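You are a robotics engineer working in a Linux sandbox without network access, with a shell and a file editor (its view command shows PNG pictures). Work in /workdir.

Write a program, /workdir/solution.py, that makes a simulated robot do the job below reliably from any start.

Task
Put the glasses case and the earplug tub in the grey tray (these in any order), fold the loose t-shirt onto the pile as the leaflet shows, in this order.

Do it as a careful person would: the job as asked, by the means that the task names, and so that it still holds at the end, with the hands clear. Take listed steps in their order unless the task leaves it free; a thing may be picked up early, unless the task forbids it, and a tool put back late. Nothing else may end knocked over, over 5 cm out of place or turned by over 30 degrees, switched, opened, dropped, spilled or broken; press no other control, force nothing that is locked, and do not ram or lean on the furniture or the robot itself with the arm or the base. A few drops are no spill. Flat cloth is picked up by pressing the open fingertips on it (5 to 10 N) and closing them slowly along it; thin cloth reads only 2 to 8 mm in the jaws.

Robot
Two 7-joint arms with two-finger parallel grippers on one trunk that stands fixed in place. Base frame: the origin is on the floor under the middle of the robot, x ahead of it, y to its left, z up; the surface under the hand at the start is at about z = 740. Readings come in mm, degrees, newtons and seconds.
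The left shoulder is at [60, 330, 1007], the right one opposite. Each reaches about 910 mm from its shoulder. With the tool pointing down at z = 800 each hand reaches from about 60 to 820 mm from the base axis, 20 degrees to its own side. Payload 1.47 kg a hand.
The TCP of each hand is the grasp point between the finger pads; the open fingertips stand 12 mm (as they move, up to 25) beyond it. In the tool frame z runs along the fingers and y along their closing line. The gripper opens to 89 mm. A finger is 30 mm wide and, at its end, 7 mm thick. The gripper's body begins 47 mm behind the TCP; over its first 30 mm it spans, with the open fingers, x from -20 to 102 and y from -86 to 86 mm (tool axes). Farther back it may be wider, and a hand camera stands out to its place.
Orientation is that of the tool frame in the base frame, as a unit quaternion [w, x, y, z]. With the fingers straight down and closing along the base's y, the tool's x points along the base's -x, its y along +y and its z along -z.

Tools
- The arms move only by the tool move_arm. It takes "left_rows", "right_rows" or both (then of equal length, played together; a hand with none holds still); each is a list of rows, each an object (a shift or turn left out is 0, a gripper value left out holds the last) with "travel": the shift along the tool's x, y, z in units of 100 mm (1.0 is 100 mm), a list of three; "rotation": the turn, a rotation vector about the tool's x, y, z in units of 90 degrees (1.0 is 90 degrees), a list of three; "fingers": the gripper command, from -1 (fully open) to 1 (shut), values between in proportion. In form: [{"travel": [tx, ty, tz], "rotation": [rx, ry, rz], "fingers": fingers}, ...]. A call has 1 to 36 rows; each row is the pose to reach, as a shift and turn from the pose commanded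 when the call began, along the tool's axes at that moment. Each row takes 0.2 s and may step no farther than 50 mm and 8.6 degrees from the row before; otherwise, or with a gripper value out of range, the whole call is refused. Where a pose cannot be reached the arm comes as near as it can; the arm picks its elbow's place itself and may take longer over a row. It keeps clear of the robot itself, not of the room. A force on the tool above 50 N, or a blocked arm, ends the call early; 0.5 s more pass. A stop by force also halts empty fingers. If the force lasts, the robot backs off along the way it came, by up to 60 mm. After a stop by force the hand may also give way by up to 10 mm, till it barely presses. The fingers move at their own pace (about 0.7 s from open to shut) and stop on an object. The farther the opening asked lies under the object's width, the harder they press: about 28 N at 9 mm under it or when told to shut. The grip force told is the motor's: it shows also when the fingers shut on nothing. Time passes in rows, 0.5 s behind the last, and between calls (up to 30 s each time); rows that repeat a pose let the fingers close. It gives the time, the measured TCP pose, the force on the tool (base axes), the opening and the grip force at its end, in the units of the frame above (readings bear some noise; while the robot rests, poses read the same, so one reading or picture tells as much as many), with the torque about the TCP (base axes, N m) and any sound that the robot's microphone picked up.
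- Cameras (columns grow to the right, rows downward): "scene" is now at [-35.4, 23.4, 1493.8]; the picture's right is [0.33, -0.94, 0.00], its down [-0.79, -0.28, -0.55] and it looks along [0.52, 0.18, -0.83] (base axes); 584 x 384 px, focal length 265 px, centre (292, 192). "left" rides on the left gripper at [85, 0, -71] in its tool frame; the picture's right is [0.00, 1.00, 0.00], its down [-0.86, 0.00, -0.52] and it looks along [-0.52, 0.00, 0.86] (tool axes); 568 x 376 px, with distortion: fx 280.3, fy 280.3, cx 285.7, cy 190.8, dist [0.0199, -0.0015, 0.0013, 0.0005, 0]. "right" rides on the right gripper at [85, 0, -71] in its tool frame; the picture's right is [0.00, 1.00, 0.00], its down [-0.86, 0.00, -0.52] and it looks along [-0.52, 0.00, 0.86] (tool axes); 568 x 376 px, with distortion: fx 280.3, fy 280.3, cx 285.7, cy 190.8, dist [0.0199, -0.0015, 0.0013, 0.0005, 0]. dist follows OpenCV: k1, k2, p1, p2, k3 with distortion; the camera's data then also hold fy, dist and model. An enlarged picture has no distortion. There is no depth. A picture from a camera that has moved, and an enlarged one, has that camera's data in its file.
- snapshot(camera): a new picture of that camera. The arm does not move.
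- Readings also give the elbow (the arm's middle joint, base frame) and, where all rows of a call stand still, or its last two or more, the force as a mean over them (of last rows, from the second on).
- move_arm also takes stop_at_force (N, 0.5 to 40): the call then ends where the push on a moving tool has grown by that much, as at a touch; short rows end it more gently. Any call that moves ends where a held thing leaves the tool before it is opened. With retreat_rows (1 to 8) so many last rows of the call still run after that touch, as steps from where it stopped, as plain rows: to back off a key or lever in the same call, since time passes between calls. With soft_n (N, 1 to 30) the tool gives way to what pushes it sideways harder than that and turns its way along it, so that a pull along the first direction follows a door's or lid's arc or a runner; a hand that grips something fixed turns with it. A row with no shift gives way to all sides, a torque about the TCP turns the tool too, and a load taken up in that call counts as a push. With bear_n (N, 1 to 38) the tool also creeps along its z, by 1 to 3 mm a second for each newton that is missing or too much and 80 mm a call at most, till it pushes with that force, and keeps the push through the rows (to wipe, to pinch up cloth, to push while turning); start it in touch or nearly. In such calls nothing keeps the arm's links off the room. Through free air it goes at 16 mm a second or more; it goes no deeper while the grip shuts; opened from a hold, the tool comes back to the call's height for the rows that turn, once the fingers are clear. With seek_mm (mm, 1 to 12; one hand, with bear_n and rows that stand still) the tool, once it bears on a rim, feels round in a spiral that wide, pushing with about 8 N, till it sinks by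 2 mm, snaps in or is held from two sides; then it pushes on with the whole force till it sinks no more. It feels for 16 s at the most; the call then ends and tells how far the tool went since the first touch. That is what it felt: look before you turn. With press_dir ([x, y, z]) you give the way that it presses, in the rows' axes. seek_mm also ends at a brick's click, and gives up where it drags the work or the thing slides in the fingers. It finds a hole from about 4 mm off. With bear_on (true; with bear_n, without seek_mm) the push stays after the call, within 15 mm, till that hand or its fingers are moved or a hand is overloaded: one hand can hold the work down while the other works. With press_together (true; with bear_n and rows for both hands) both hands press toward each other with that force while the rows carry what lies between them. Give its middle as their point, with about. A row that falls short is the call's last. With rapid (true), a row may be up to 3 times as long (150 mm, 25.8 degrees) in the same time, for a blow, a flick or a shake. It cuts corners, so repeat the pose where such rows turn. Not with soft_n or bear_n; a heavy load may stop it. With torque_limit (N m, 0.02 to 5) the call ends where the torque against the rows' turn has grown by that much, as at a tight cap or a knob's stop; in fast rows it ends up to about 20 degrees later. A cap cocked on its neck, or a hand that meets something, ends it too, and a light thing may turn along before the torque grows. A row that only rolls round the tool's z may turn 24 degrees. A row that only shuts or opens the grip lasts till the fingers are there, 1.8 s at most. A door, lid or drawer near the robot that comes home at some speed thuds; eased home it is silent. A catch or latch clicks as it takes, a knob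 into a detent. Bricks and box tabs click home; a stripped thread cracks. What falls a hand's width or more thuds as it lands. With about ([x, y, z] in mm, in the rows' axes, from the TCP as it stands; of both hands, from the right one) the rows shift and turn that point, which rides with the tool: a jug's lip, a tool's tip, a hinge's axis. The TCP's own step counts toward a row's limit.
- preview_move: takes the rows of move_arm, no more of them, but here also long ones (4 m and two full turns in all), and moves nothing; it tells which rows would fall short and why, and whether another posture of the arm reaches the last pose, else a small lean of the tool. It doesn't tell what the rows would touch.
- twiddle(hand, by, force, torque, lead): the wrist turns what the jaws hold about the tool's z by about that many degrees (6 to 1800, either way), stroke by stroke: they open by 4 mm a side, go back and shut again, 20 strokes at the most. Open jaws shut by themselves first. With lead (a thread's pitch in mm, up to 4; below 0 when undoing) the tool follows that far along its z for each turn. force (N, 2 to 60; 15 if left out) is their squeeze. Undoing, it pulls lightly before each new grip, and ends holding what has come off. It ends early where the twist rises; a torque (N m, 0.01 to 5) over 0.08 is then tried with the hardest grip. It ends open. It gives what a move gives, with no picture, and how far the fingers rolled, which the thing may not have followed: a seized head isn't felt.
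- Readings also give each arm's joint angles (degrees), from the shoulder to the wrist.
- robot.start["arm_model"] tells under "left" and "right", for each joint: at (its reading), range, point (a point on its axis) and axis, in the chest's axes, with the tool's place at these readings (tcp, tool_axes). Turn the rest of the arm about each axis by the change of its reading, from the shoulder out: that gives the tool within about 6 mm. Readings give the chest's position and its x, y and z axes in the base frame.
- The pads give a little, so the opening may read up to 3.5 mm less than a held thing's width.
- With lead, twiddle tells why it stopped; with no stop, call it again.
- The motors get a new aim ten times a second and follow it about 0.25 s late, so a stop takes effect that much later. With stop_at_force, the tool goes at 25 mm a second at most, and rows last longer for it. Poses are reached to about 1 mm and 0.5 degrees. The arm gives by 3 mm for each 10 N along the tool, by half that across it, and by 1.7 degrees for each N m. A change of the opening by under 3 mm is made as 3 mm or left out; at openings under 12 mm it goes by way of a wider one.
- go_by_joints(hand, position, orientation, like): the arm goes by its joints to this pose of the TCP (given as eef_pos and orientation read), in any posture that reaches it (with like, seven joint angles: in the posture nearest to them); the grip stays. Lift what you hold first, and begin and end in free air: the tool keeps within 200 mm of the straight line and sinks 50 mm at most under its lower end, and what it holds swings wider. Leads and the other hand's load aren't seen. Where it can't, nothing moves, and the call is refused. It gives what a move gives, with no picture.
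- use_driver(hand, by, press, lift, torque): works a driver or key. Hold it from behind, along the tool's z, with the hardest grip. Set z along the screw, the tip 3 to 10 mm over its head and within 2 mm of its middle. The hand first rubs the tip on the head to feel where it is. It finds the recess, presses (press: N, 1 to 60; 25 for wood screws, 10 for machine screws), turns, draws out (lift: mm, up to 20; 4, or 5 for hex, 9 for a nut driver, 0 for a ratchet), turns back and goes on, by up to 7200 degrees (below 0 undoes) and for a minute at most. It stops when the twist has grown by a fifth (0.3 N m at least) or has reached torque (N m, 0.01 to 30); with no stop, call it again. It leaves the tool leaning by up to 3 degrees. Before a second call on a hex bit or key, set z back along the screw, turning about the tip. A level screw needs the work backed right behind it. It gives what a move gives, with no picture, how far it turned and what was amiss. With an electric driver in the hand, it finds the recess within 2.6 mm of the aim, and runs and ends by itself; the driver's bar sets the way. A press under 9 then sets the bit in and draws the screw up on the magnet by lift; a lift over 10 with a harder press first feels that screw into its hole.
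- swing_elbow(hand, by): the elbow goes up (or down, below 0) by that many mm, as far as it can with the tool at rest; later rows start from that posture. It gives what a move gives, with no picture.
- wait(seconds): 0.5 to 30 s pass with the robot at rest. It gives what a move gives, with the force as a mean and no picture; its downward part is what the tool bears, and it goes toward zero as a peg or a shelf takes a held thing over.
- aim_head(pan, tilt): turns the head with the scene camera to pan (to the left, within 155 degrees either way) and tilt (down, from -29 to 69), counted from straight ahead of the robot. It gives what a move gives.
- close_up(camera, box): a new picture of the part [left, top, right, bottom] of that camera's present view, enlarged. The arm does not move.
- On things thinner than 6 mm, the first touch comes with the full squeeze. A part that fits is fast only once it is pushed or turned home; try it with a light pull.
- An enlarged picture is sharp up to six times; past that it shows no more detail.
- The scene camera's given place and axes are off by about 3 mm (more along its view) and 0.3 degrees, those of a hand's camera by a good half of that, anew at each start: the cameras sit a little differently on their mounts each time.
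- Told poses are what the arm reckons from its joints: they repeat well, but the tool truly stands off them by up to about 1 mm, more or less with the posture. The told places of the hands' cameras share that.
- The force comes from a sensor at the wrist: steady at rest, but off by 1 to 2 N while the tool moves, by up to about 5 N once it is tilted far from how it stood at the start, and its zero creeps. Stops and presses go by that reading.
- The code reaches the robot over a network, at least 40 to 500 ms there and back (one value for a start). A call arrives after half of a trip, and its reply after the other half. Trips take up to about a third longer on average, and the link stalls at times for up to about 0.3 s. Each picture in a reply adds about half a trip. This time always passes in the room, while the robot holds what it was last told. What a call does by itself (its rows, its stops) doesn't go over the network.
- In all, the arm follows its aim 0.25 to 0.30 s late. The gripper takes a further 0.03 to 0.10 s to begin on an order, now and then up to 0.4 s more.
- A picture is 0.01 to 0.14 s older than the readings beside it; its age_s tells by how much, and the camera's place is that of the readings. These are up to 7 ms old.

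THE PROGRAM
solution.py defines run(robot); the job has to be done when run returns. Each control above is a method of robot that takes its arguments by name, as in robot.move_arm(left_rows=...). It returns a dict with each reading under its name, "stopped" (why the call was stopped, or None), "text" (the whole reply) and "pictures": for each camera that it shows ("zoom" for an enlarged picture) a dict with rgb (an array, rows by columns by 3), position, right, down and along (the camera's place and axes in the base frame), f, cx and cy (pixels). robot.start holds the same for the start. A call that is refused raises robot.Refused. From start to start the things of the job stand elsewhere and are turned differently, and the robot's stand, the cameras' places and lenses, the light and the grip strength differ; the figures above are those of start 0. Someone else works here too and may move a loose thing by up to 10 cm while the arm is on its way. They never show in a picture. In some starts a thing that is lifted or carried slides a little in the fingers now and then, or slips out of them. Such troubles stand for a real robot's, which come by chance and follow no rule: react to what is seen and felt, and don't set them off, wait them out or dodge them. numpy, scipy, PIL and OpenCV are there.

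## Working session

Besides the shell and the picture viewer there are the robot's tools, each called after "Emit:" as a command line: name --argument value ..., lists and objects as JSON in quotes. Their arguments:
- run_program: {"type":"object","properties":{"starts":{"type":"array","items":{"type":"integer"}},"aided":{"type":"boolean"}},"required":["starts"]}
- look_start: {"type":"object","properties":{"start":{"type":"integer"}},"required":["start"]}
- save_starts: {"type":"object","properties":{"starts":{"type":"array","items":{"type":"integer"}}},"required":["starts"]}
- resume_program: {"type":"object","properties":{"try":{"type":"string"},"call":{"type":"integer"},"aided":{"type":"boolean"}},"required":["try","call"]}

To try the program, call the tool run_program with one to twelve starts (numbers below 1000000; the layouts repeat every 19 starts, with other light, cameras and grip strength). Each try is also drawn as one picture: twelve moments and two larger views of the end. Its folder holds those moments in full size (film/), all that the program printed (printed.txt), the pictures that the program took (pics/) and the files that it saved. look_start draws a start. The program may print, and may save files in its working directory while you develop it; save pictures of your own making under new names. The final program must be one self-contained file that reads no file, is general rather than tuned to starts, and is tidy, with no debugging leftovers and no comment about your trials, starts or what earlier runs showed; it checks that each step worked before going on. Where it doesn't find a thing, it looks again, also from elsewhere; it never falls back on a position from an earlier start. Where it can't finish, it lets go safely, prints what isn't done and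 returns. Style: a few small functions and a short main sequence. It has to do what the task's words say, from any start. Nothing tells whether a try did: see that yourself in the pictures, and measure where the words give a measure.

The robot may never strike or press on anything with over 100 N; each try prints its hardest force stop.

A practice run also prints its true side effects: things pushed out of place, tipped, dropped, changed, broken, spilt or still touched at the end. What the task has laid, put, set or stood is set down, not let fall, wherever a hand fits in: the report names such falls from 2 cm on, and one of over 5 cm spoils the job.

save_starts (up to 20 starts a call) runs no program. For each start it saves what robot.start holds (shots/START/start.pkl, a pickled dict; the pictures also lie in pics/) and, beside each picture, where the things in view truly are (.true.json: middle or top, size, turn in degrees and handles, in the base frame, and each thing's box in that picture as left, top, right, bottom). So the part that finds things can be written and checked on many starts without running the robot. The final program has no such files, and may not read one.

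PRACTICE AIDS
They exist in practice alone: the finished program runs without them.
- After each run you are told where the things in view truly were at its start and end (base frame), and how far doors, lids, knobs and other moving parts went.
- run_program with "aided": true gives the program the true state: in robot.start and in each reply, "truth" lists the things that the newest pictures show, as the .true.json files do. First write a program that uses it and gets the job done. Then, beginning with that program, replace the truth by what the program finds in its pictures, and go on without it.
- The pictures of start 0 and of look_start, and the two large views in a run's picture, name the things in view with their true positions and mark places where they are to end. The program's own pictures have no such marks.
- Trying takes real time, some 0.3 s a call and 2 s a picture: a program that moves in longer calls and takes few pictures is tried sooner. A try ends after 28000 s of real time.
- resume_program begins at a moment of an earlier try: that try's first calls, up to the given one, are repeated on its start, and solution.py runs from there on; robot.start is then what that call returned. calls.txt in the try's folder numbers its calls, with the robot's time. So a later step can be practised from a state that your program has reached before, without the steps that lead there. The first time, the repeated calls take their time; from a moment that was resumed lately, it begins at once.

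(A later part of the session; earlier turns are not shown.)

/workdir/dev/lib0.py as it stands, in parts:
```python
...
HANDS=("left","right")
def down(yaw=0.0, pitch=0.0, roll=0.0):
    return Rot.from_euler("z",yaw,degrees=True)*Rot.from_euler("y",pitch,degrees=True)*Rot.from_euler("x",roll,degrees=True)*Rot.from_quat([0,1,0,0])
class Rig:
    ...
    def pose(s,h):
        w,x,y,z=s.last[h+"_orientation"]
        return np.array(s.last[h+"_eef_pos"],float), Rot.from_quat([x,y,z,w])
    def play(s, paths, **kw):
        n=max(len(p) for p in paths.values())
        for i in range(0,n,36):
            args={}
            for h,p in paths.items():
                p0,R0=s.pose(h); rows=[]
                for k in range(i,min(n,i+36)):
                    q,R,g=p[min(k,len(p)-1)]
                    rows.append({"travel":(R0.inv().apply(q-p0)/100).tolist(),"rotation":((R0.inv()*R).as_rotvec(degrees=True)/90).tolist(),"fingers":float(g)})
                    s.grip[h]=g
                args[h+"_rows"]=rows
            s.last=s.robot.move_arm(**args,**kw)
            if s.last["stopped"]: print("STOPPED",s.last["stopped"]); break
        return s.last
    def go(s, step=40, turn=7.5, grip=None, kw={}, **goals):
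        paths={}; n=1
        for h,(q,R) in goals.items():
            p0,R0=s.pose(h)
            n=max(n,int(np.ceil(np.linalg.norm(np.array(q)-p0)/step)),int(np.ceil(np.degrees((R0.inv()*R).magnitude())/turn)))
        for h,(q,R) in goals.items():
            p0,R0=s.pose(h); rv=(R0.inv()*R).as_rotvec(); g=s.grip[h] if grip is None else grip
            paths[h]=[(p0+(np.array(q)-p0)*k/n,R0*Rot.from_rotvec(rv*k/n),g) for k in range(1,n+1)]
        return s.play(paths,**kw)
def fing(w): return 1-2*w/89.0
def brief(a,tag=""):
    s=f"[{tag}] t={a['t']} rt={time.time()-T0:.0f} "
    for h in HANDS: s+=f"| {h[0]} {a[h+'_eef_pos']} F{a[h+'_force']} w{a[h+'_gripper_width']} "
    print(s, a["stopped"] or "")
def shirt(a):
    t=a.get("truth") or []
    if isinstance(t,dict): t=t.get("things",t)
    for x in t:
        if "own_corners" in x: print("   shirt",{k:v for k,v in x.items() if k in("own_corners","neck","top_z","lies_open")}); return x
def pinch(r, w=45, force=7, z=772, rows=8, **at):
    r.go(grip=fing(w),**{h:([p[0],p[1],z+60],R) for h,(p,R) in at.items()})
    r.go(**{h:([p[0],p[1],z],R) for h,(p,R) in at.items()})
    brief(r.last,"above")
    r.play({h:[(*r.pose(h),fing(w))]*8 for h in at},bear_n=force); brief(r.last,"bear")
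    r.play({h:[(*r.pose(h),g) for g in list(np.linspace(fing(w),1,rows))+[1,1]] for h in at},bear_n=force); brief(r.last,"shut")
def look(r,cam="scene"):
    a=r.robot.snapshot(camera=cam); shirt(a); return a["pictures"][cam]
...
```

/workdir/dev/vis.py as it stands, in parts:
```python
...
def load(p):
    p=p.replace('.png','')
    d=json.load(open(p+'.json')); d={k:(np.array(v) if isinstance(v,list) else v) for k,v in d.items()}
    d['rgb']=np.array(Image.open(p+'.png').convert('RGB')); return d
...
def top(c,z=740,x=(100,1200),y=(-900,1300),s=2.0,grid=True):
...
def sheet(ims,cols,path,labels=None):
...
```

Emit:
resume_program --try "003_start0" --call 16 --aided true

```text
start 0: the program ran to its end; ended at 36 s after 9 calls; force stops 0; side effects: work tee is still touched; picture: runs/004_start0/film.png
truly, at the start (base frame, mm): glasses case middle [378.0, -100.0, 799.0], turned -78.0 degrees; grey tray inside top [718.0, -80.0, 744.0], turned -90.0 degrees; earplug tub middle [488.0, -80.0, 796.0], turned -90.0 degrees; orange work t-shirt middle [486.0, 316.0, 761.0], its own corners (two of the hem, then the upper outer ends) [[383.0, 340.0, 761.0], [433.0, 302.0, 759.0], [383.0, 331.0, 741.0], [348.0, 510.0, 741.0]], the middle of its top edge [558.0, 447.0, 741.0], 25% lying open; folded work t-shirt middle [452.0, -114.0, 769.0], turned -89.0 degrees; folded work t-shirt middle [469.0, -109.0, 749.0], turned -91.0 degrees
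truly, at the end (base frame, mm): glasses case middle [378.0, -100.0, 799.0], turned -78.0 degrees; grey tray inside top [718.0, -80.0, 744.0], turned -90.0 degrees; earplug tub middle [488.0, -80.0, 796.0], turned -90.0 degrees; orange work t-shirt middle [555.0, 111.0, 1305.0], its own corners (two of the hem, then the upper outer ends) [[495.0, 194.0, 1158.0], [530.0, 25.0, 940.0], [558.0, 141.0, 1042.0], [550.0, 122.0, 1624.0]], the middle of its top edge [581.0, 185.0, 1367.0], 8% lying open; folded work t-shirt middle [452.0, -114.0, 769.0], turned -89.0 degrees; folded work t-shirt middle [469.0, -109.0, 749.0], turned -91.0 degrees
[] t=29.5 rt=154 | l [519.4, 120.3, 1650.5] F[-0.4, 0.9, -3.1] w3.8 | r [329.9, -120.3, 1060.1] F[-1.7, -1.3, -1.9] w89.0  
   shirt {'top_z': 1679.0, 'own_corners': [[490.0, 192.0, 1158.0], [537.0, 22.0, 939.0], [554.0, 140.0, 1041.0], [550.0, 123.0, 1623.0]], 'lies_open': 0.09, 'neck': [580.0, 185.0, 1366.0]}
   shirt {'top_z': 1679.0, 'own_corners': [[490.0, 192.0, 1158.0], [535.0, 17.0, 940.0], [553.0, 140.0, 1041.0], [550.0, 123.0, 1623.0]], 'lies_open': 0.09, 'neck': [579.0, 185.0, 1366.0]}
[] t=35.2 rt=188 | l [519.6, 120.6, 1651.2] F[-0.3, 0.5, -2.6] w3.8 | r [360.4, 60.7, 1040.9] F[-2.6, -2.0, -2.9] w89.0  
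t: 35.2
left_eef_pos: [519.6, 120.6, 1651.2]
left_orientation: [0.699, 0.123, 0.693, -0.124]
left_force: [-0.3, 0.5, -2.6]
left_wrist_torque: [-0.04, -0.14, -0.04]
left_gripper_width: 3.8
left_gripper_force: 27.9
left_joint angles: [116.5, -12.9, -66.7, 53.1, -44.7, 44.3, -158.6]
left_elbow: [122.8, 349.0, 1296.9]
right_eef_pos: [360.4, 60.7, 1040.9]
right_orientation: [0.493, -0.15, 0.852, 0.088]
right_force: [-2.6, -2.0, -2.9]
right_wrist_torque: [0.27, -0.55, 0.13]
right_gripper_width: 89.0
right_gripper_force: 0.0
right_joint angles: [7.3, -30.0, 46.3, 144.1, -61.4, 14.3, -85.5]
right_elbow: [-59.2, -307.0, 1279.0]
right joints allow a turn about the tool's z of: [360.0, -100.0]
chest position: [0.1, 0.1, 1007.1]
chest axes: [[1.0, 0.0, 0.0], [0.0, 1.0, 0.0], [0.0, 0.0, 1.0]]
head pan, tilt: [10.0, 28.0]
   shirt {'top_z': 1679.0, 'own_corners': [[493.0, 193.0, 1158.0], [532.0, 25.0, 940.0], [558.0, 142.0, 1042.0], [550.0, 122.0, 1624.0]], 'lies_open': 0.08, 'neck': [581.0, 185.0, 1367.0]}
   shirt {'top_z': 1679.0, 'own_corners': [[494.0, 194.0, 1158.0], [531.0, 25.0, 940.0], [558.0, 141.0, 1042.0], [550.0, 122.0, 1624.0]], 'lies_open': 0.08, 'neck': [581.0, 185.0, 1367.0]}
```

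```bash
cd /workdir; cat > dev/pics.py <<'EOF'
import sys,glob; sys.path.insert(0,'/workdir/dev')
from vis import *
run=sys.argv[1]; p=glob.glob(f'/workdir/runs/{run}*')[0]+'/pics/'
names=sorted(f.split('/')[-1][:-4] for f in glob.glob(p+'*.png'))
sel=[n for n in names if not n.startswith('000')]
if len(sys.argv)>2: sel=eval('sel['+sys.argv[2]+']')
print(sel)
cols=2 if len(sel)<=4 else 3
sheet([load(p+n)['rgb'] for n in sel],cols,'/tmp/a.png',sel)
EOF
python3 dev/pics.py 004; cat runs/004_start0/calls.txt | tail -12
```

```text
['021_scene', '027_scene', '028_right', '030_scene', '031_right']
14 23.3 s move_arm
15 24.8 s aim_head
16 25.1 s snapshot
17 26.4 s wait
18 29.5 s move_arm
19 31.2 s wait
20 32.6 s aim_head
21 32.8 s snapshot
22 33.1 s snapshot
23 35.2 s move_arm
24 35.4 s snapshot
25 35.7 s snapshot
```

View /tmp/a.png

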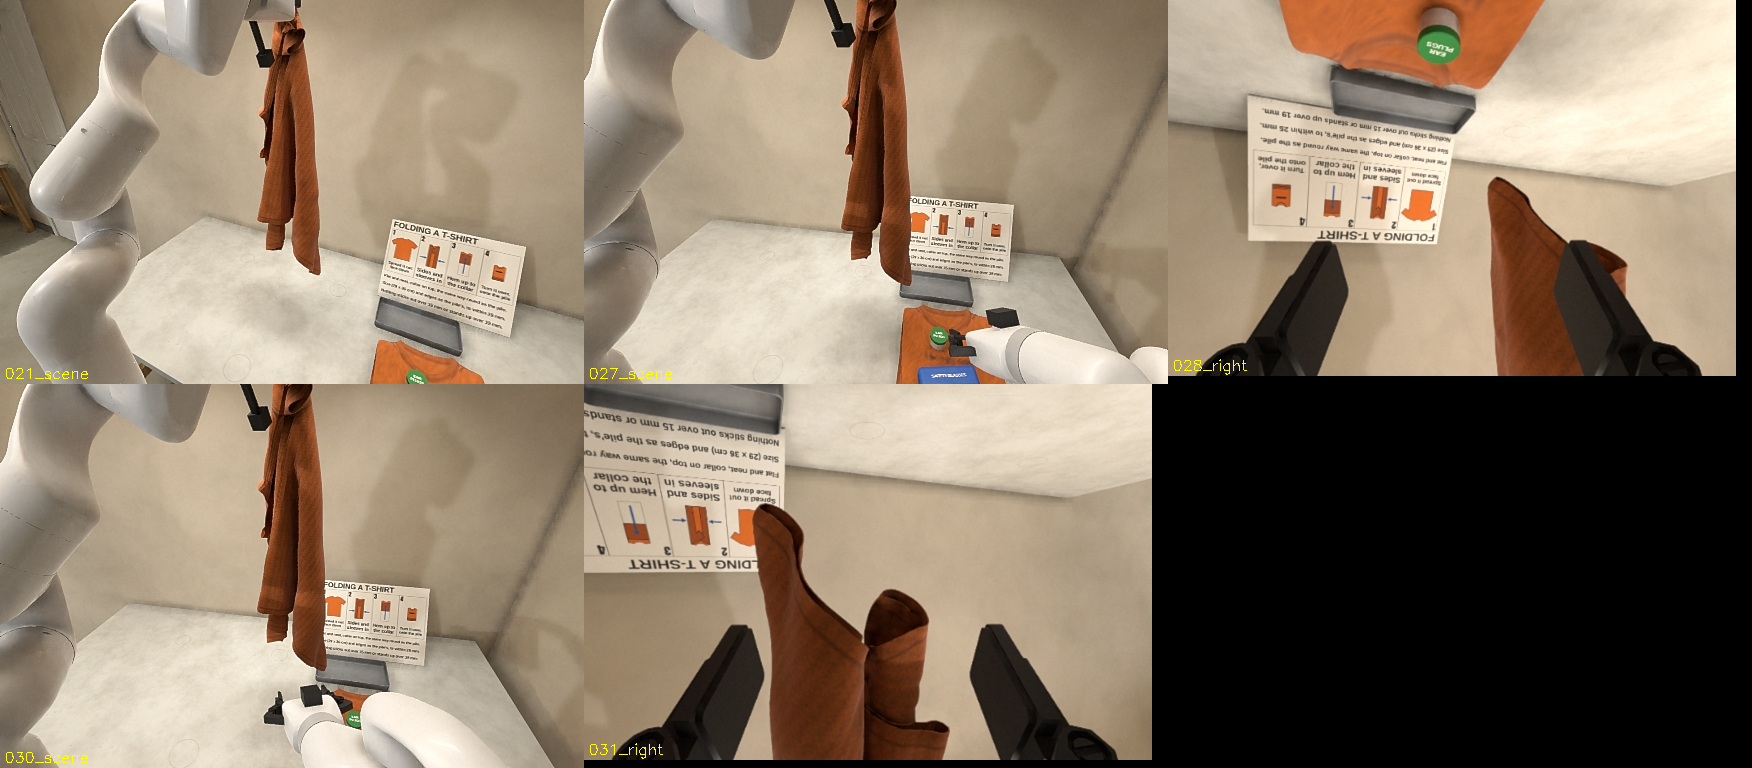

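```bash
cd /workdir; cat >> dev/lib0.py <<'EOF'
def resume(robot):
    r=Rig(robot); r.last=robot.wait(seconds=0.5)
    for h in HANDS: r.grip[h]=1 if r.last[h+"_gripper_width"]<25 else fing(r.last[h+"_gripper_width"])
    return r
def via(r,h,pts,step=35,turn=7.5,g=None):
    p,R=r.pose(h); out=[]; g=r.grip[h] if g is None else g
    for q,S in pts:
        q=np.array(q,float); rv=(R.inv()*S).as_rotvec()
        n=max(1,int(np.ceil(np.linalg.norm(q-p)/step)),int(np.ceil(np.degrees(np.linalg.norm(rv))/turn)))
        out+=[(p+(q-p)*k/n,R*Rot.from_rotvec(rv*k/n),g) for k in range(1,n+1)]; p,R=q,S
    return out
def both(r,pts,step=35,turn=7.5,**kw):
    cur={h:r.pose(h) for h in HANDS}; out={h:[] for h in HANDS}
    for goal in pts:
        goal=dict(zip(HANDS,[(np.array(q,float),S) for q,S in goal]))
        n=max(max(1,int(np.ceil(np.linalg.norm(goal[h][0]-cur[h][0])/step)),int(np.ceil(np.degrees((cur[h][1].inv()*goal[h][1]).magnitude())/turn))) for h in HANDS)
        for h in HANDS:
            p,R=cur[h]; q,S=goal[h]; rv=(R.inv()*S).as_rotvec()
            out[h]+=[(p+(q-p)*k/n,R*Rot.from_rotvec(rv*k/n),r.grip[h]) for k in range(1,n+1)]
        cur=goal
    return r.play(out,**kw)
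def lean(yaw,tilt,az):
    a=np.radians(az); return Rot.from_rotvec(np.radians(tilt)*np.array([np.sin(a),-np.cos(a),0]))*down(yaw)
EOF
cat dev/lib0.py > solution.py; cat >> solution.py <<'EOF'
def run(robot):
    r=resume(robot)
    both(r,[[([520,160,1600],down(-10,-90)),([330,-200,1050],down(0))]],step=45); brief(r.last)
    r.play({"left":via(r,"left",[([520,200,1465],down(0,-80)),([520,560,1150],down(0,-30))])}); brief(r.last)
    robot.aim_head(pan=22,tilt=52)
    a=robot.snapshot(camera="scene"); s=shirt(a)
    tip=np.array(s["own_corners"][1][:2])
    pinch(r,right=(tip+[0,25],down(-90)))
    look(r)
    both(r,[[([560,700,1220],down(0,-45)),([560,50,1000],lean(-90,20,30))],[([600,720,1240],down(0,-60)),([640,40,1240],lean(-90,60,30))]]); brief(r.last)
    robot.aim_head(pan=28,tilt=40)
    look(r)
EOF
```

```text
(no output)
```

Emit:
resume_program --try "004_start0" --call 25 --aided true

```text
start 0: the program ran to its end; ended at 67 s after 13 calls; force stops 0; side effects: work tee is still touched; picture: runs/005_start0/film.png
truly, at the start (base frame, mm): glasses case middle [378.0, -100.0, 799.0], turned -78.0 degrees; grey tray inside top [718.0, -80.0, 744.0], turned -90.0 degrees; earplug tub middle [488.0, -80.0, 796.0], turned -90.0 degrees; orange work t-shirt middle [486.0, 316.0, 761.0], its own corners (two of the hem, then the upper outer ends) [[383.0, 340.0, 761.0], [433.0, 302.0, 759.0], [383.0, 331.0, 741.0], [348.0, 510.0, 741.0]], the middle of its top edge [558.0, 447.0, 741.0], 25% lying open; folded work t-shirt middle [452.0, -114.0, 769.0], turned -89.0 degrees; folded work t-shirt middle [469.0, -109.0, 749.0], turned -91.0 degrees
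truly, at the end (base frame, mm): glasses case middle [378.0, -100.0, 799.0], turned -78.0 degrees; grey tray inside top [718.0, -80.0, 744.0], turned -90.0 degrees; earplug tub middle [488.0, -80.0, 796.0], turned -90.0 degrees; orange work t-shirt middle [566.0, 451.0, 912.0], its own corners (two of the hem, then the upper outer ends) [[473.0, 458.0, 744.0], [560.0, 59.0, 897.0], [562.0, 332.0, 741.0], [551.0, 671.0, 1156.0]], the middle of its top edge [583.0, 633.0, 875.0], 19% lying open; folded work t-shirt middle [452.0, -114.0, 769.0], turned -89.0 degrees; folded work t-shirt middle [469.0, -109.0, 749.0], turned -91.0 degrees; grey tray middle [718.0, -80.0, 755.0], turned -90.0 degrees; t-shirt leaflet middle [899.0, -150.0, 873.0], turned -90.0 degrees
[] t=39.6 rt=68 | l [519.7, 159.6, 1600.3] F[-0.2, 1.1, -3.3] w3.8 | r [329.1, -200.0, 1049.0] F[-0.1, 0.1, 0.3] w89.0  
[] t=45.1 rt=96 | l [520.3, 557.7, 1149.2] F[-0.6, 0.3, -1.5] w3.8 | r [329.1, -200.1, 1049.7] F[0.3, 0.2, -0.4] w89.0  
   shirt {'top_z': 1154.0, 'own_corners': [[471.0, 469.0, 742.0], [561.0, 113.0, 742.0], [550.0, 329.0, 741.0], [513.0, 571.0, 1107.0]], 'lies_open': 0.21, 'neck': [562.0, 580.0, 822.0]}
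[above] t=52.0 rt=130 | l [520.2, 558.1, 1149.5] F[-0.4, 0.2, -1.7] w3.8 | r [561.6, 137.2, 771.7] F[-0.1, 0.0, -0.1] w45.1  
[bear] t=54.4 rt=143 | l [520.1, 558.0, 1149.6] F[-0.3, 0.2, -1.6] w3.8 | r [562.8, 138.4, 766.3] F[-0.3, -1.3, 6.7] w45.4  
[shut] t=63.1 rt=195 | l [520.1, 558.0, 1149.6] F[-0.5, 0.1, -1.5] w3.8 | r [562.9, 139.5, 768.2] F[-0.5, -0.3, 7.4] w7.7  
   shirt {'top_z': 1154.0, 'own_corners': [[471.0, 469.0, 742.0], [559.0, 124.0, 741.0], [550.0, 329.0, 741.0], [513.0, 571.0, 1107.0]], 'lies_open': 0.21, 'neck': [563.0, 582.0, 821.0]}
[] t=65.3 rt=213 | l [548.5, 660.3, 1199.6] F[-0.4, 0.5, -1.6] w3.8 | r [559.7, 72.1, 936.3] F[-0.6, -0.2, -1.5] w3.2  
   shirt {'top_z': 1208.0, 'own_corners': [[473.0, 458.0, 744.0], [560.0, 59.0, 897.0], [562.0, 332.0, 741.0], [551.0, 671.0, 1156.0]], 'lies_open': 0.19, 'neck': [582.0, 633.0, 875.0]}
```

```bash
cd /workdir; python3 dev/pics.py 005; cat runs/005_start0/calls.txt | tail -13; cat runs/005_start0/printed.txt | tail -5
```

```text
['033_right', '040_scene', '047_scene', '050_scene']
26 37.0 s wait
27 39.6 s move_arm
28 45.1 s move_arm
29 46.5 s aim_head
30 46.7 s snapshot
31 50.8 s move_arm
32 52.0 s move_arm
33 54.4 s move_arm
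34 63.1 s move_arm
35 63.3 s snapshot
36 65.3 s move_arm
37 66.7 s aim_head
38 66.8 s snapshot
[bear] t=54.4 rt=143 | l [520.1, 558.0, 1149.6] F[-0.3, 0.2, -1.6] w3.8 | r [562.8, 138.4, 766.3] F[-0.3, -1.3, 6.7] w45.4  
[shut] t=63.1 rt=195 | l [520.1, 558.0, 1149.6] F[-0.5, 0.1, -1.5] w3.8 | r [562.9, 139.5, 768.2] F[-0.5, -0.3, 7.4] w7.7  
   shirt {'top_z': 1154.0, 'own_corners': [[471.0, 469.0, 742.0], [559.0, 124.0, 741.0], [550.0, 329.0, 741.0], [513.0, 571.0, 1107.0]], 'lies_open': 0.21, 'neck': [563.0, 582.0, 821.0]}
[] t=65.3 rt=213 | l [548.5, 660.3, 1199.6] F[-0.4, 0.5, -1.6] w3.8 | r [559.7, 72.1, 936.3] F[-0.6, -0.2, -1.5] w3.2  
   shirt {'top_z': 1208.0, 'own_corners': [[473.0, 458.0, 744.0], [560.0, 59.0, 897.0], [562.0, 332.0, 741.0], [551.0, 671.0, 1156.0]], 'lies_open': 0.19, 'neck': [582.0, 633.0, 875.0]}
```

View /tmp/a.png

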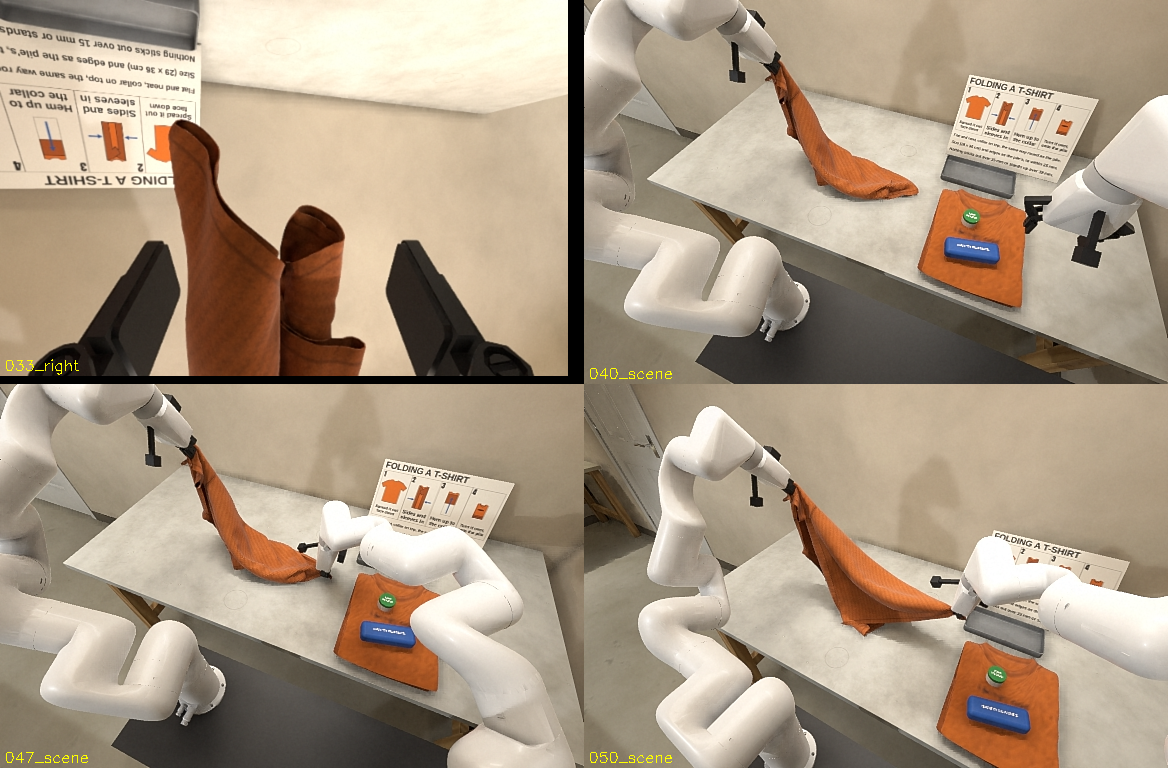

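```bash
cd /workdir; python3 - <<'EOF'
s=open('dev/lib0.py').read()
a=s.index("    def play("); b=s.index("    def go(")
s=s[:a]+'''    def play(s, paths, **kw):
        n=max(len(p) for p in paths.values()); paths={h:p+[p[-1]]*(n-len(p)) for h,p in paths.items()}
        i=0; again=0
        while i<n:
            args={}; j=min(n,i+36)
            for h,p in paths.items():
                p0,R0=s.pose(h); rows=[]
                for q,R,g in p[i:j]:
                    rows.append({"travel":(R0.inv().apply(q-p0)/100).tolist(),"rotation":((R0.inv()*R).as_rotvec(degrees=True)/90).tolist(),"fingers":float(g)})
                    s.grip[h]=g
                args[h+"_rows"]=rows
            s.last=s.robot.move_arm(**args,**kw)
            odd=[l for l in s.last["text"].split("\\n") if not l.startswith(("t:","left_","right_","chest","head","left joints allow","right joints allow"))]
            if odd: print("   NOTE",odd)
            if s.last["stopped"]: print("STOPPED",s.last["stopped"]); break
            miss=[sum(np.linalg.norm(s.pose(h)[0]-p[k][0]) for h,p in paths.items()) for k in range(i,j)]
            if miss[-1]>25 and "bear_n" not in kw and "stop_at_force" not in kw and again<2 and min(miss)<miss[-1]-10:
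                i+=int(np.argmin(miss)); again+=1; print("   cut short; on from row",i)
            else: i=j
        return s.last
'''+s[b:]
s=s.replace("rows=8","rows=3")
open('dev/lib0.py','w').write(s)
EOF
cat dev/lib0.py > solution.py; cat >> solution.py <<'EOF'
def run(robot):
    r=resume(robot)
    both(r,[[([620,720,1230],down(0,-60)),([640,30,1230],lean(-90,60,30))]],step=45); brief(r.last)
    look(r)
    both(r,[[([700,730,1180],lean(0,60,20)),([720,30,1180],lean(-90,60,30))],[([420,730,900],lean(0,20,20)),([420,30,900],lean(-90,20,30))],[([300,760,800],down(0)),([300,70,800],down(-90))]],step=40); brief(r.last)
    r.play({h:[(*r.pose(h),-0.5)]*3 for h in HANDS}); brief(r.last)
    both(r,[[([300,760,900],down(0)),([300,70,900],down(-90))],[([250,850,1100],down(0)),([350,-250,1050],down(-60))]],step=45); brief(r.last)
    robot.aim_head(pan=35,tilt=52)
    look(r)
EOF
```

```text
(no output)
```

Emit:
resume_program --try "005_start0" --call 38 --aided true

```text
start 0: the program ran to its end; ended at 83 s after 14 calls; force stops 0; side effects: none; picture: runs/006_start0/film.png
truly, at the start (base frame, mm): glasses case middle [378.0, -100.0, 799.0], turned -78.0 degrees; grey tray inside top [718.0, -80.0, 744.0], turned -90.0 degrees; earplug tub middle [488.0, -80.0, 796.0], turned -90.0 degrees; orange work t-shirt middle [486.0, 316.0, 761.0], its own corners (two of the hem, then the upper outer ends) [[383.0, 340.0, 761.0], [433.0, 302.0, 759.0], [383.0, 331.0, 741.0], [348.0, 510.0, 741.0]], the middle of its top edge [558.0, 447.0, 741.0], 25% lying open; folded work t-shirt middle [452.0, -114.0, 769.0], turned -89.0 degrees; folded work t-shirt middle [469.0, -109.0, 749.0], turned -91.0 degrees
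truly, at the end (base frame, mm): glasses case middle [378.0, -100.0, 799.0], turned -78.0 degrees; grey tray inside top [718.0, -80.0, 744.0], turned -90.0 degrees; earplug tub middle [488.0, -80.0, 796.0], turned -90.0 degrees; orange work t-shirt middle [611.0, 426.0, 761.0], its own corners (two of the hem, then the upper outer ends) [[566.0, 389.0, 750.0], [616.0, 27.0, 742.0], [588.0, 346.0, 741.0], [554.0, 714.0, 741.0]], the middle of its top edge [565.0, 616.0, 742.0], 25% lying open; folded work t-shirt middle [452.0, -114.0, 769.0], turned -89.0 degrees; grey tray middle [718.0, -80.0, 755.0], turned -90.0 degrees; folded work t-shirt middle [469.0, -109.0, 749.0], turned -91.0 degrees; t-shirt leaflet middle [899.0, -150.0, 873.0], turned -90.0 degrees
   NOTE ['left hand out of reach, approached as far as the arm can: row 1 (row 1: joint 7 at its end (1 is at the shoulder); short by 12.0 mm and 2.0 degrees)']
   cut short; on from row 0
   NOTE ['left hand out of reach, approached as far as the arm can: row 1 (row 1: joint 7 at its end (1 is at the shoulder); short by 10.0 mm and 2.0 degrees)']
   cut short; on from row 0
   NOTE ['left hand out of reach, approached as far as the arm can: row 2 (row 2: joint 7 at its end (1 is at the shoulder); short by 9.0 mm and 2.0 degrees)']
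[] t=72.8 rt=175 | l [562.9, 670.5, 1206.4] F[-0.7, 0.0, -1.9] w3.8 | r [582.5, 60.6, 1020.2] F[-1.3, -0.5, -2.0] w3.2  
   shirt {'top_z': 1216.0, 'own_corners': [[523.0, 416.0, 761.0], [590.0, 52.0, 980.0], [587.0, 345.0, 741.0], [568.0, 682.0, 1163.0]], 'lies_open': 0.19, 'neck': [585.0, 648.0, 883.0]}
   NOTE ['left hand out of reach, approached as far as the arm can: row 1 (row 1: joint 7 at its end (1 is at the shoulder); short by 21.0 mm and 3.0 degrees)']
   cut short; on from row 0
   NOTE ['left hand out of reach, approached as far as the arm can: row 1 (row 1: joint 7 at its end (1 is at the shoulder); short by 18.0 mm and 3.0 degrees)']
   cut short; on from row 0
   NOTE ['left hand out of reach, approached as far as the arm can: row 1 (row 1: joint 7 at its end (1 is at the shoulder); short by 16.0 mm and 2.0 degrees)']
[] t=77.0 rt=208 | l [571.3, 673.5, 1204.3] F[-1.0, 0.2, -2.2] w3.8 | r [605.7, 56.8, 1046.3] F[-1.3, -0.3, -2.0] w3.2  
[] t=78.7 rt=224 | l [570.9, 673.9, 1204.8] F[-1.0, 0.9, -1.4] w66.6 | r [606.1, 56.1, 1047.1] F[-1.4, -1.0, -2.1] w66.6  
   NOTE ['left hand out of reach, approached as far as the arm can: row 1 (row 1: joint 7 at its end (1 is at the shoulder); short by 29.0 mm and 3.0 degrees)']
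   cut short; on from row 0
   NOTE ['left hand out of reach, approached as far as the arm can: row 1 (row 1: joint 7 at its end (1 is at the shoulder); short by 23.0 mm and 3.0 degrees)']
   cut short; on from row 0
   NOTE ['left hand out of reach, approached as far as the arm can: row 1 (row 1: joint 7 at its end (1 is at the shoulder); short by 20.0 mm and 2.0 degrees)']
[] t=81.7 rt=230 | l [558.2, 679.6, 1188.0] F[-0.6, 0.8, -1.3] w66.6 | r [576.0, 57.7, 1032.4] F[-1.3, -0.7, -1.9] w66.6  
   shirt {'top_z': 815.0, 'own_corners': [[566.0, 389.0, 750.0], [616.0, 27.0, 742.0], [588.0, 346.0, 741.0], [554.0, 714.0, 741.0]], 'lies_open': 0.25, 'neck': [565.0, 616.0, 742.0]}
```

```bash
cd /workdir; python3 - <<'EOF'
s=open('dev/lib0.py').read()
s=s.replace('''            if s.last["stopped"]: print("STOPPED",s.last["stopped"]); break
''','''            if s.last["stopped"]: print("STOPPED",s.last["stopped"]); break
            if "out of reach" in s.last["text"]: print(s.last["text"]); raise SystemExit
''')
s=s.replace("raise SystemExit","raise RuntimeError('reach')")
open('dev/lib0.py','w').write(s)
EOF
cat dev/lib0.py > solution.py; cat >> solution.py <<'EOF'
def run(robot):
    r=resume(robot)
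    p,R=r.pose("left")
    r.play({"left":via(r,"left",[(p,R*Rot.from_euler("z",-90,degrees=True))],turn=22)})
    both(r,[[([620,720,1230],lean(90,60,20)),([640,30,1230],lean(-90,60,30))]],step=45); brief(r.last)
    look(r)
    both(r,[[([700,730,1180],lean(90,60,20)),([720,30,1180],lean(-90,60,30))],[([420,730,900],lean(90,20,20)),([420,30,900],lean(-90,20,30))],[([300,760,800],down(90)),([300,70,800],down(-90))]],step=40); brief(r.last)
    r.play({h:[(*r.pose(h),-0.5)]*3 for h in HANDS}); brief(r.last)
    both(r,[[([300,760,900],down(90)),([300,70,900],down(-90))],[([250,850,1100],down(120)),([350,-250,1050],down(-90))]],step=45); brief(r.last)
    robot.aim_head(pan=35,tilt=52)
    look(r)
EOF
```

```text
(no output)
```

Emit:
resume_program --try "005_start0" --call 38 --aided true

```text
start 0: the program ran to its end; ended at 85 s after 9 calls; force stops 0; side effects: none; picture: runs/007_start0/film.png
truly, at the start (base frame, mm): glasses case middle [378.0, -100.0, 799.0], turned -78.0 degrees; grey tray inside top [718.0, -80.0, 744.0], turned -90.0 degrees; earplug tub middle [488.0, -80.0, 796.0], turned -90.0 degrees; orange work t-shirt middle [486.0, 316.0, 761.0], its own corners (two of the hem, then the upper outer ends) [[383.0, 340.0, 761.0], [433.0, 302.0, 759.0], [383.0, 331.0, 741.0], [348.0, 510.0, 741.0]], the middle of its top edge [558.0, 447.0, 741.0], 25% lying open; folded work t-shirt middle [452.0, -114.0, 769.0], turned -89.0 degrees; folded work t-shirt middle [469.0, -109.0, 749.0], turned -91.0 degrees
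truly, at the end (base frame, mm): glasses case middle [378.0, -100.0, 799.0], turned -78.0 degrees; grey tray inside top [718.0, -80.0, 744.0], turned -90.0 degrees; earplug tub middle [488.0, -80.0, 796.0], turned -90.0 degrees; orange work t-shirt middle [440.0, 455.0, 747.0], its own corners (two of the hem, then the upper outer ends) [[538.0, 365.0, 741.0], [278.0, 65.0, 742.0], [706.0, 323.0, 741.0], [261.0, 740.0, 741.0]], the middle of its top edge [589.0, 670.0, 742.0], 62% lying open; folded work t-shirt middle [452.0, -114.0, 769.0], turned -89.0 degrees; folded work t-shirt middle [469.0, -109.0, 749.0], turned -91.0 degrees
[] t=72.0 rt=33 | l [620.2, 720.0, 1230.0] F[-0.6, -0.4, -2.4] w3.8 | r [639.8, 30.9, 1229.7] F[-2.7, -0.5, -4.1] w3.2  
   shirt {'top_z': 1232.0, 'own_corners': [[628.0, 336.0, 901.0], [665.0, 33.0, 1196.0], [689.0, 288.0, 777.0], [642.0, 700.0, 1201.0]], 'lies_open': 0.15, 'neck': [634.0, 619.0, 921.0]}
[] t=77.8 rt=75 | l [298.9, 759.0, 800.9] F[0.0, -0.7, 0.1] w3.5 | r [301.0, 72.6, 799.1] F[0.0, 0.9, -0.5] w2.9  
[] t=79.7 rt=84 | l [298.8, 759.1, 800.9] F[-0.3, -0.1, 0.1] w66.9 | r [301.7, 72.7, 799.3] F[0.0, -0.2, -0.3] w65.9  
[] t=82.8 rt=85 | l [250.1, 849.1, 1100.2] F[0.3, -0.2, 0.2] w66.9 | r [349.2, -250.6, 1050.0] F[-0.1, 0.5, -0.3] w65.9  
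   shirt {'top_z': 776.0, 'own_corners': [[538.0, 365.0, 741.0], [278.0, 65.0, 742.0], [706.0, 323.0, 741.0], [261.0, 740.0, 741.0]], 'lies_open': 0.62, 'neck': [589.0, 670.0, 742.0]}
```

```bash
cd /workdir; cat > dev/tops.py <<'EOF'
import sys,glob; sys.path.insert(0,'/workdir/dev')
from vis import *
run=sys.argv[1]; p=glob.glob(f'/workdir/runs/{run}*')[0]+'/pics/'
names=sorted(f.split('/')[-1][:-4] for f in glob.glob(p+'*.png'))
sel=[n for n in names if not n.startswith('000')]
sel=eval('sel['+sys.argv[2]+']'); sel=[sel] if isinstance(sel,str) else sel
box=eval(sys.argv[3]) if len(sys.argv)>3 else (150,950,-100,900,742,1.25)
print(sel)
ims=[top(load(p+n),z=box[4],x=box[:2],y=box[2:4],s=box[5]) for n in sel]
sheet(ims,min(len(ims),max(1,1800//ims[0].shape[1])),'/tmp/b.png',sel)
EOF
python3 dev/pics.py 007 1:; python3 dev/tops.py 007 -1; tail -9 runs/007_start0/calls.txt
```

```text
['057_scene', '064_scene']
['064_scene']
39 68.1 s wait
40 69.9 s move_arm
41 72.0 s move_arm
42 72.2 s snapshot
43 77.8 s move_arm
44 79.7 s move_arm
45 82.8 s move_arm
46 84.2 s aim_head
47 84.4 s snapshot
```

View /tmp/a.png

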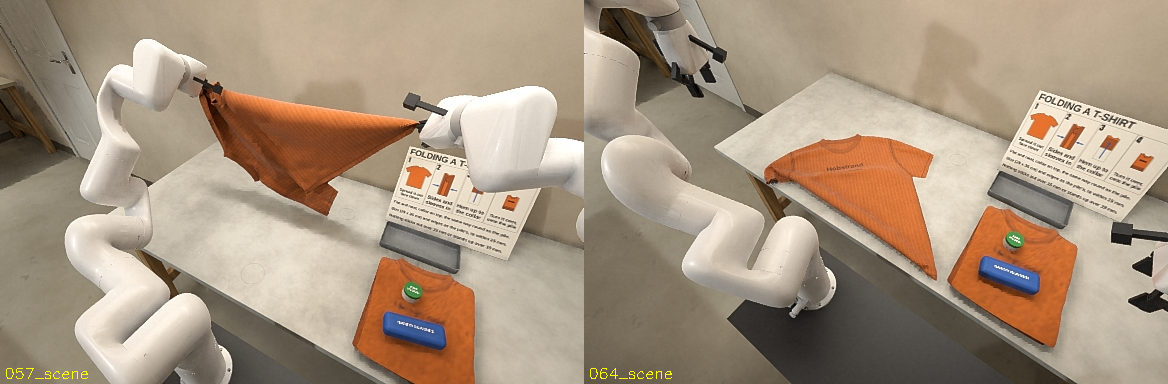

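View /tmp/b.png

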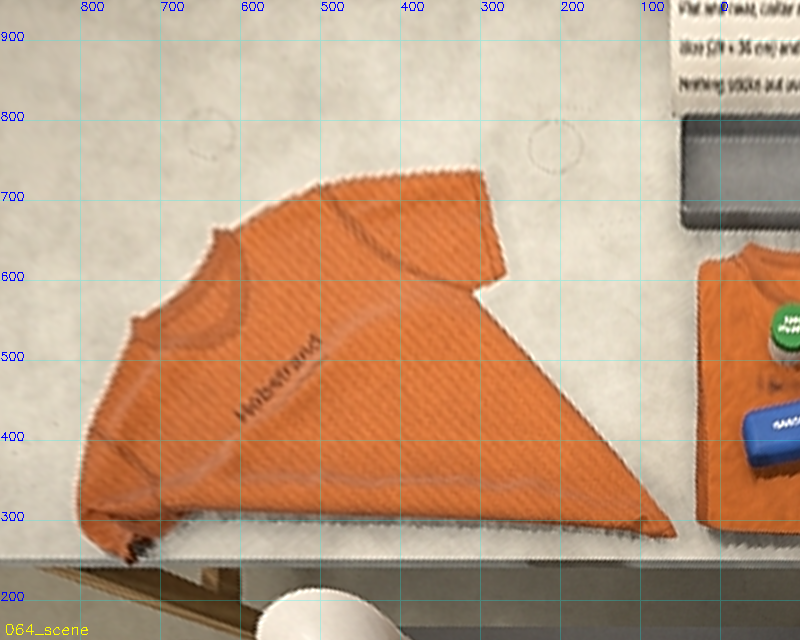

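```bash
cd /workdir; cat >> dev/lib0.py <<'EOF'
def tipped(x,y,z,R):
    "pose whose shut fingertips are at x,y,z"
    return (np.array([x,y,z])-24*R.apply([0,0,1]),R)
def pinch2(r, w=45, force=7, z=748, rows=3, **at):
    paths={}
    for h,(p,R) in at.items():
        edge=9*np.sqrt(1-R.apply([0,0,1])[2]**2)
        paths[h]=via(r,h,[tipped(p[0],p[1],z+70,R),tipped(p[0],p[1],z+edge,R)],step=45,g=fing(w))
    r.play(paths); brief(r.last,"above")
    r.play({h:[(*r.pose(h),fing(w))]*5 for h in at},bear_n=force); brief(r.last,"bear")
    r.play({h:[(*r.pose(h),g) for g in np.linspace(fing(w),1,rows+1)[1:]] for h in at},bear_n=force); brief(r.last,"shut")
EOF
cat dev/lib0.py > solution.py; cat >> solution.py <<'EOF'
def run(robot):
    r=resume(robot)
    both(r,[[([690,340,900],down(120)),([330,0,950],down(-200))]],step=48,turn=8.4); brief(r.last)
    pinch2(r,z=752,left=([710,325],down(120)),right=([300,85],down(-240)))
    look(r,"left"); look(r,"right")
    T=lambda t,az=0,yaw=180: lean(yaw,t,az)
    both(r,[[tipped(680,400,1000,T(20,0,140)),tipped(400,90,900,T(10,0,140))],
            [tipped(720,555,1440,T(80,10)),tipped(690,90,1320,T(80,20))]],step=45); brief(r.last)
    robot.aim_head(pan=28,tilt=35)
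    look(r)
    both(r,[[tipped(800,555,1425,T(85,10)),tipped(770,90,1310,T(85,25))],
            [tipped(690,555,1310,T(60,10)),tipped(700,90,1200,T(60,20))],
            [tipped(420,555,1070,T(20)),tipped(420,90,955,T(20))],
            [tipped(215,555,905,T(0)),tipped(235,90,800,T(0))]],step=40); brief(r.last)
    robot.aim_head(pan=32,tilt=52)
    look(r); look(r,"left"); look(r,"right")
EOF
```

```text
(no output)
```

Emit:
resume_program --try "007_start0" --call 47 --aided true

```text
start 0: the program crashed; ended at 90 s after 2 calls; force stops 0; side effects: none; picture: runs/008_start0/film.png
truly, at the start (base frame, mm): glasses case middle [378.0, -100.0, 799.0], turned -78.0 degrees; grey tray inside top [718.0, -80.0, 744.0], turned -90.0 degrees; earplug tub middle [488.0, -80.0, 796.0], turned -90.0 degrees; orange work t-shirt middle [486.0, 316.0, 761.0], its own corners (two of the hem, then the upper outer ends) [[383.0, 340.0, 761.0], [433.0, 302.0, 759.0], [383.0, 331.0, 741.0], [348.0, 510.0, 741.0]], the middle of its top edge [558.0, 447.0, 741.0], 25% lying open; folded work t-shirt middle [452.0, -114.0, 769.0], turned -89.0 degrees; folded work t-shirt middle [469.0, -109.0, 749.0], turned -91.0 degrees
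truly, at the end (base frame, mm): glasses case middle [378.0, -100.0, 799.0], turned -78.0 degrees; orange work t-shirt middle [440.0, 455.0, 747.0], its own corners (two of the hem, then the upper outer ends) [[538.0, 365.0, 741.0], [278.0, 65.0, 742.0], [706.0, 323.0, 741.0], [261.0, 740.0, 741.0]], the middle of its top edge [589.0, 670.0, 742.0], 62% lying open; folded work t-shirt middle [452.0, -114.0, 769.0], turned -89.0 degrees; folded work t-shirt middle [469.0, -109.0, 749.0], turned -91.0 degrees; grey tray middle [718.0, -80.0, 755.0], turned -90.0 degrees
[] t=89.5 rt=73 | l [690.5, 341.9, 898.4] F[0.8, 0.3, 0.1] w67.2 | r [329.8, 1.0, 950.7] F[0.1, 0.1, -0.4] w66.6  
solution.py:90: RuntimeWarning: invalid value encountered in sqrt
  edge=9*np.sqrt(1-R.apply([0,0,1])[2]**2)
Traceback (most recent call last):
  File "solution.py", line 98, in run
    pinch2(r,z=752,left=([710,325],down(120)),right=([300,85],down(-240)))
    ~~~~~~^^^^^^^^^^^^^^^^^^^^^^^^^^^^^^^^^^^^^^^^^^^^^^^^^^^^^^^^^^^^^^^^
  File "solution.py", line 91, in pinch2
    paths[h]=via(r,h,[tipped(p[0],p[1],z+70,R),tipped(p[0],p[1],z+edge,R)],step=45,g=fing(w))
             ~~~^^^^^^^^^^^^^^^^^^^^^^^^^^^^^^^^^^^^^^^^^^^^^^^^^^^^^^^^^^^^^^^^^^^^^^^^^^^^^
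  File "solution.py", line 69, in via
    n=max(1,int(np.ceil(np.linalg.norm(q-p)/step)),int(np.ceil(np.degrees(np.linalg.norm(rv))/turn)))
            ~~~^^^^^^^^^^^^^^^^^^^^^^^^^^^^^^^^^^^
ValueError: cannot convert float NaN to integer
```

```bash
cd /workdir; sed -i 's/np.sqrt(1-R.apply(\[0,0,1\])\[2\]\*\*2)/np.linalg.norm(R.apply([0,0,1])[:2])/' dev/lib0.py solution.py
```

```text
(no output)
```

Emit:
resume_program --try "007_start0" --call 47 --aided true

```text
start 0: the program ran to its end; ended at 117 s after 15 calls; force stops 0; side effects: work tee is still touched; picture: runs/009_start0/film.png
truly, at the start (base frame, mm): glasses case middle [378.0, -100.0, 799.0], turned -78.0 degrees; grey tray inside top [718.0, -80.0, 744.0], turned -90.0 degrees; earplug tub middle [488.0, -80.0, 796.0], turned -90.0 degrees; orange work t-shirt middle [486.0, 316.0, 761.0], its own corners (two of the hem, then the upper outer ends) [[383.0, 340.0, 761.0], [433.0, 302.0, 759.0], [383.0, 331.0, 741.0], [348.0, 510.0, 741.0]], the middle of its top edge [558.0, 447.0, 741.0], 25% lying open; folded work t-shirt middle [452.0, -114.0, 769.0], turned -89.0 degrees; folded work t-shirt middle [469.0, -109.0, 749.0], turned -91.0 degrees
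truly, at the end (base frame, mm): glasses case middle [378.0, -100.0, 799.0], turned -78.0 degrees; grey tray inside top [718.0, -80.0, 744.0], turned -90.0 degrees; orange work t-shirt middle [418.0, 371.0, 769.0], its own corners (two of the hem, then the upper outer ends) [[600.0, 47.0, 742.0], [240.0, 81.0, 787.0], [217.0, 564.0, 900.0], [737.0, 485.0, 741.0]], the middle of its top edge [419.0, 621.0, 742.0], 76% lying open; folded work t-shirt middle [452.0, -114.0, 769.0], turned -89.0 degrees; folded work t-shirt middle [469.0, -109.0, 749.0], turned -91.0 degrees
[] t=89.5 rt=3 | l [690.5, 341.9, 898.4] F[0.8, 0.3, 0.1] w67.2 | r [329.8, 1.0, 950.7] F[0.1, 0.1, -0.4] w66.6  
[above] t=91.8 rt=10 | l [709.4, 323.3, 775.9] F[-0.2, -0.3, 0.2] w45.1 | r [300.4, 85.8, 776.5] F[-0.1, 0.2, -0.2] w45.1  
[bear] t=93.6 rt=19 | l [710.1, 323.2, 765.3] F[-0.8, 0.0, 6.9] w45.4 | r [301.5, 86.3, 767.2] F[-0.6, -0.1, 5.2] w45.4  
[shut] t=100.5 rt=71 | l [710.4, 322.4, 766.8] F[-1.3, -2.0, 6.4] w6.1 | r [302.1, 87.1, 769.1] F[0.1, -1.0, 8.6] w6.4  
   shirt {'top_z': 776.0, 'own_corners': [[538.0, 359.0, 741.0], [299.0, 77.0, 741.0], [714.0, 328.0, 741.0], [261.0, 740.0, 741.0]], 'lies_open': 0.62, 'neck': [592.0, 663.0, 742.0]}
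   shirt {'top_z': 776.0, 'own_corners': [[538.0, 359.0, 741.0], [299.0, 77.0, 741.0], [714.0, 328.0, 741.0], [261.0, 740.0, 741.0]], 'lies_open': 0.62, 'neck': [592.0, 663.0, 742.0]}
[] t=106.3 rt=109 | l [696.4, 548.0, 1441.3] F[-0.5, 0.4, -3.2] w5.1 | r [669.2, 84.7, 1316.0] F[-2.6, -1.4, -3.9] w6.1  
   shirt {'top_z': 1468.0, 'own_corners': [[687.0, 82.0, 875.0], [704.0, 89.0, 1309.0], [725.0, 563.0, 1437.0], [730.0, 489.0, 747.0]], 'lies_open': 0.11, 'neck': [694.0, 633.0, 1074.0]}
[] t=114.2 rt=159 | l [214.4, 554.1, 929.8] F[0.2, -0.8, -0.2] w5.1 | r [236.2, 87.9, 823.1] F[0.1, 0.9, -0.7] w6.1  
   shirt {'top_z': 927.0, 'own_corners': [[600.0, 47.0, 742.0], [240.0, 81.0, 787.0], [217.0, 564.0, 900.0], [737.0, 485.0, 741.0]], 'lies_open': 0.76, 'neck': [419.0, 621.0, 742.0]}
   shirt {'top_z': 927.0, 'own_corners': [[600.0, 47.0, 742.0], [240.0, 81.0, 787.0], [217.0, 564.0, 900.0], [737.0, 485.0, 741.0]], 'lies_open': 0.76, 'neck': [419.0, 621.0, 742.0]}
   shirt {'top_z': 927.0, 'own_corners': [[600.0, 47.0, 742.0], [240.0, 81.0, 787.0], [217.0, 564.0, 900.0], [737.0, 485.0, 741.0]], 'lies_open': 0.76, 'neck': [419.0, 621.0, 742.0]}
```

```bash
cd /workdir; python3 dev/pics.py 009 1:; python3 dev/tops.py 009 -3; tail -15 runs/009_start0/calls.txt
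```

```text
['074_left', '075_right', '079_scene', '083_scene', '084_left', '085_right']
['083_scene']
48 85.8 s wait
49 89.5 s move_arm
50 91.8 s move_arm
51 93.6 s move_arm
52 100.5 s move_arm
53 100.7 s snapshot
54 101.0 s snapshot
55 106.3 s move_arm
56 107.7 s aim_head
57 107.9 s snapshot
58 114.2 s move_arm
59 115.6 s aim_head
60 115.8 s snapshot
61 116.1 s snapshot
62 116.5 s snapshot
```

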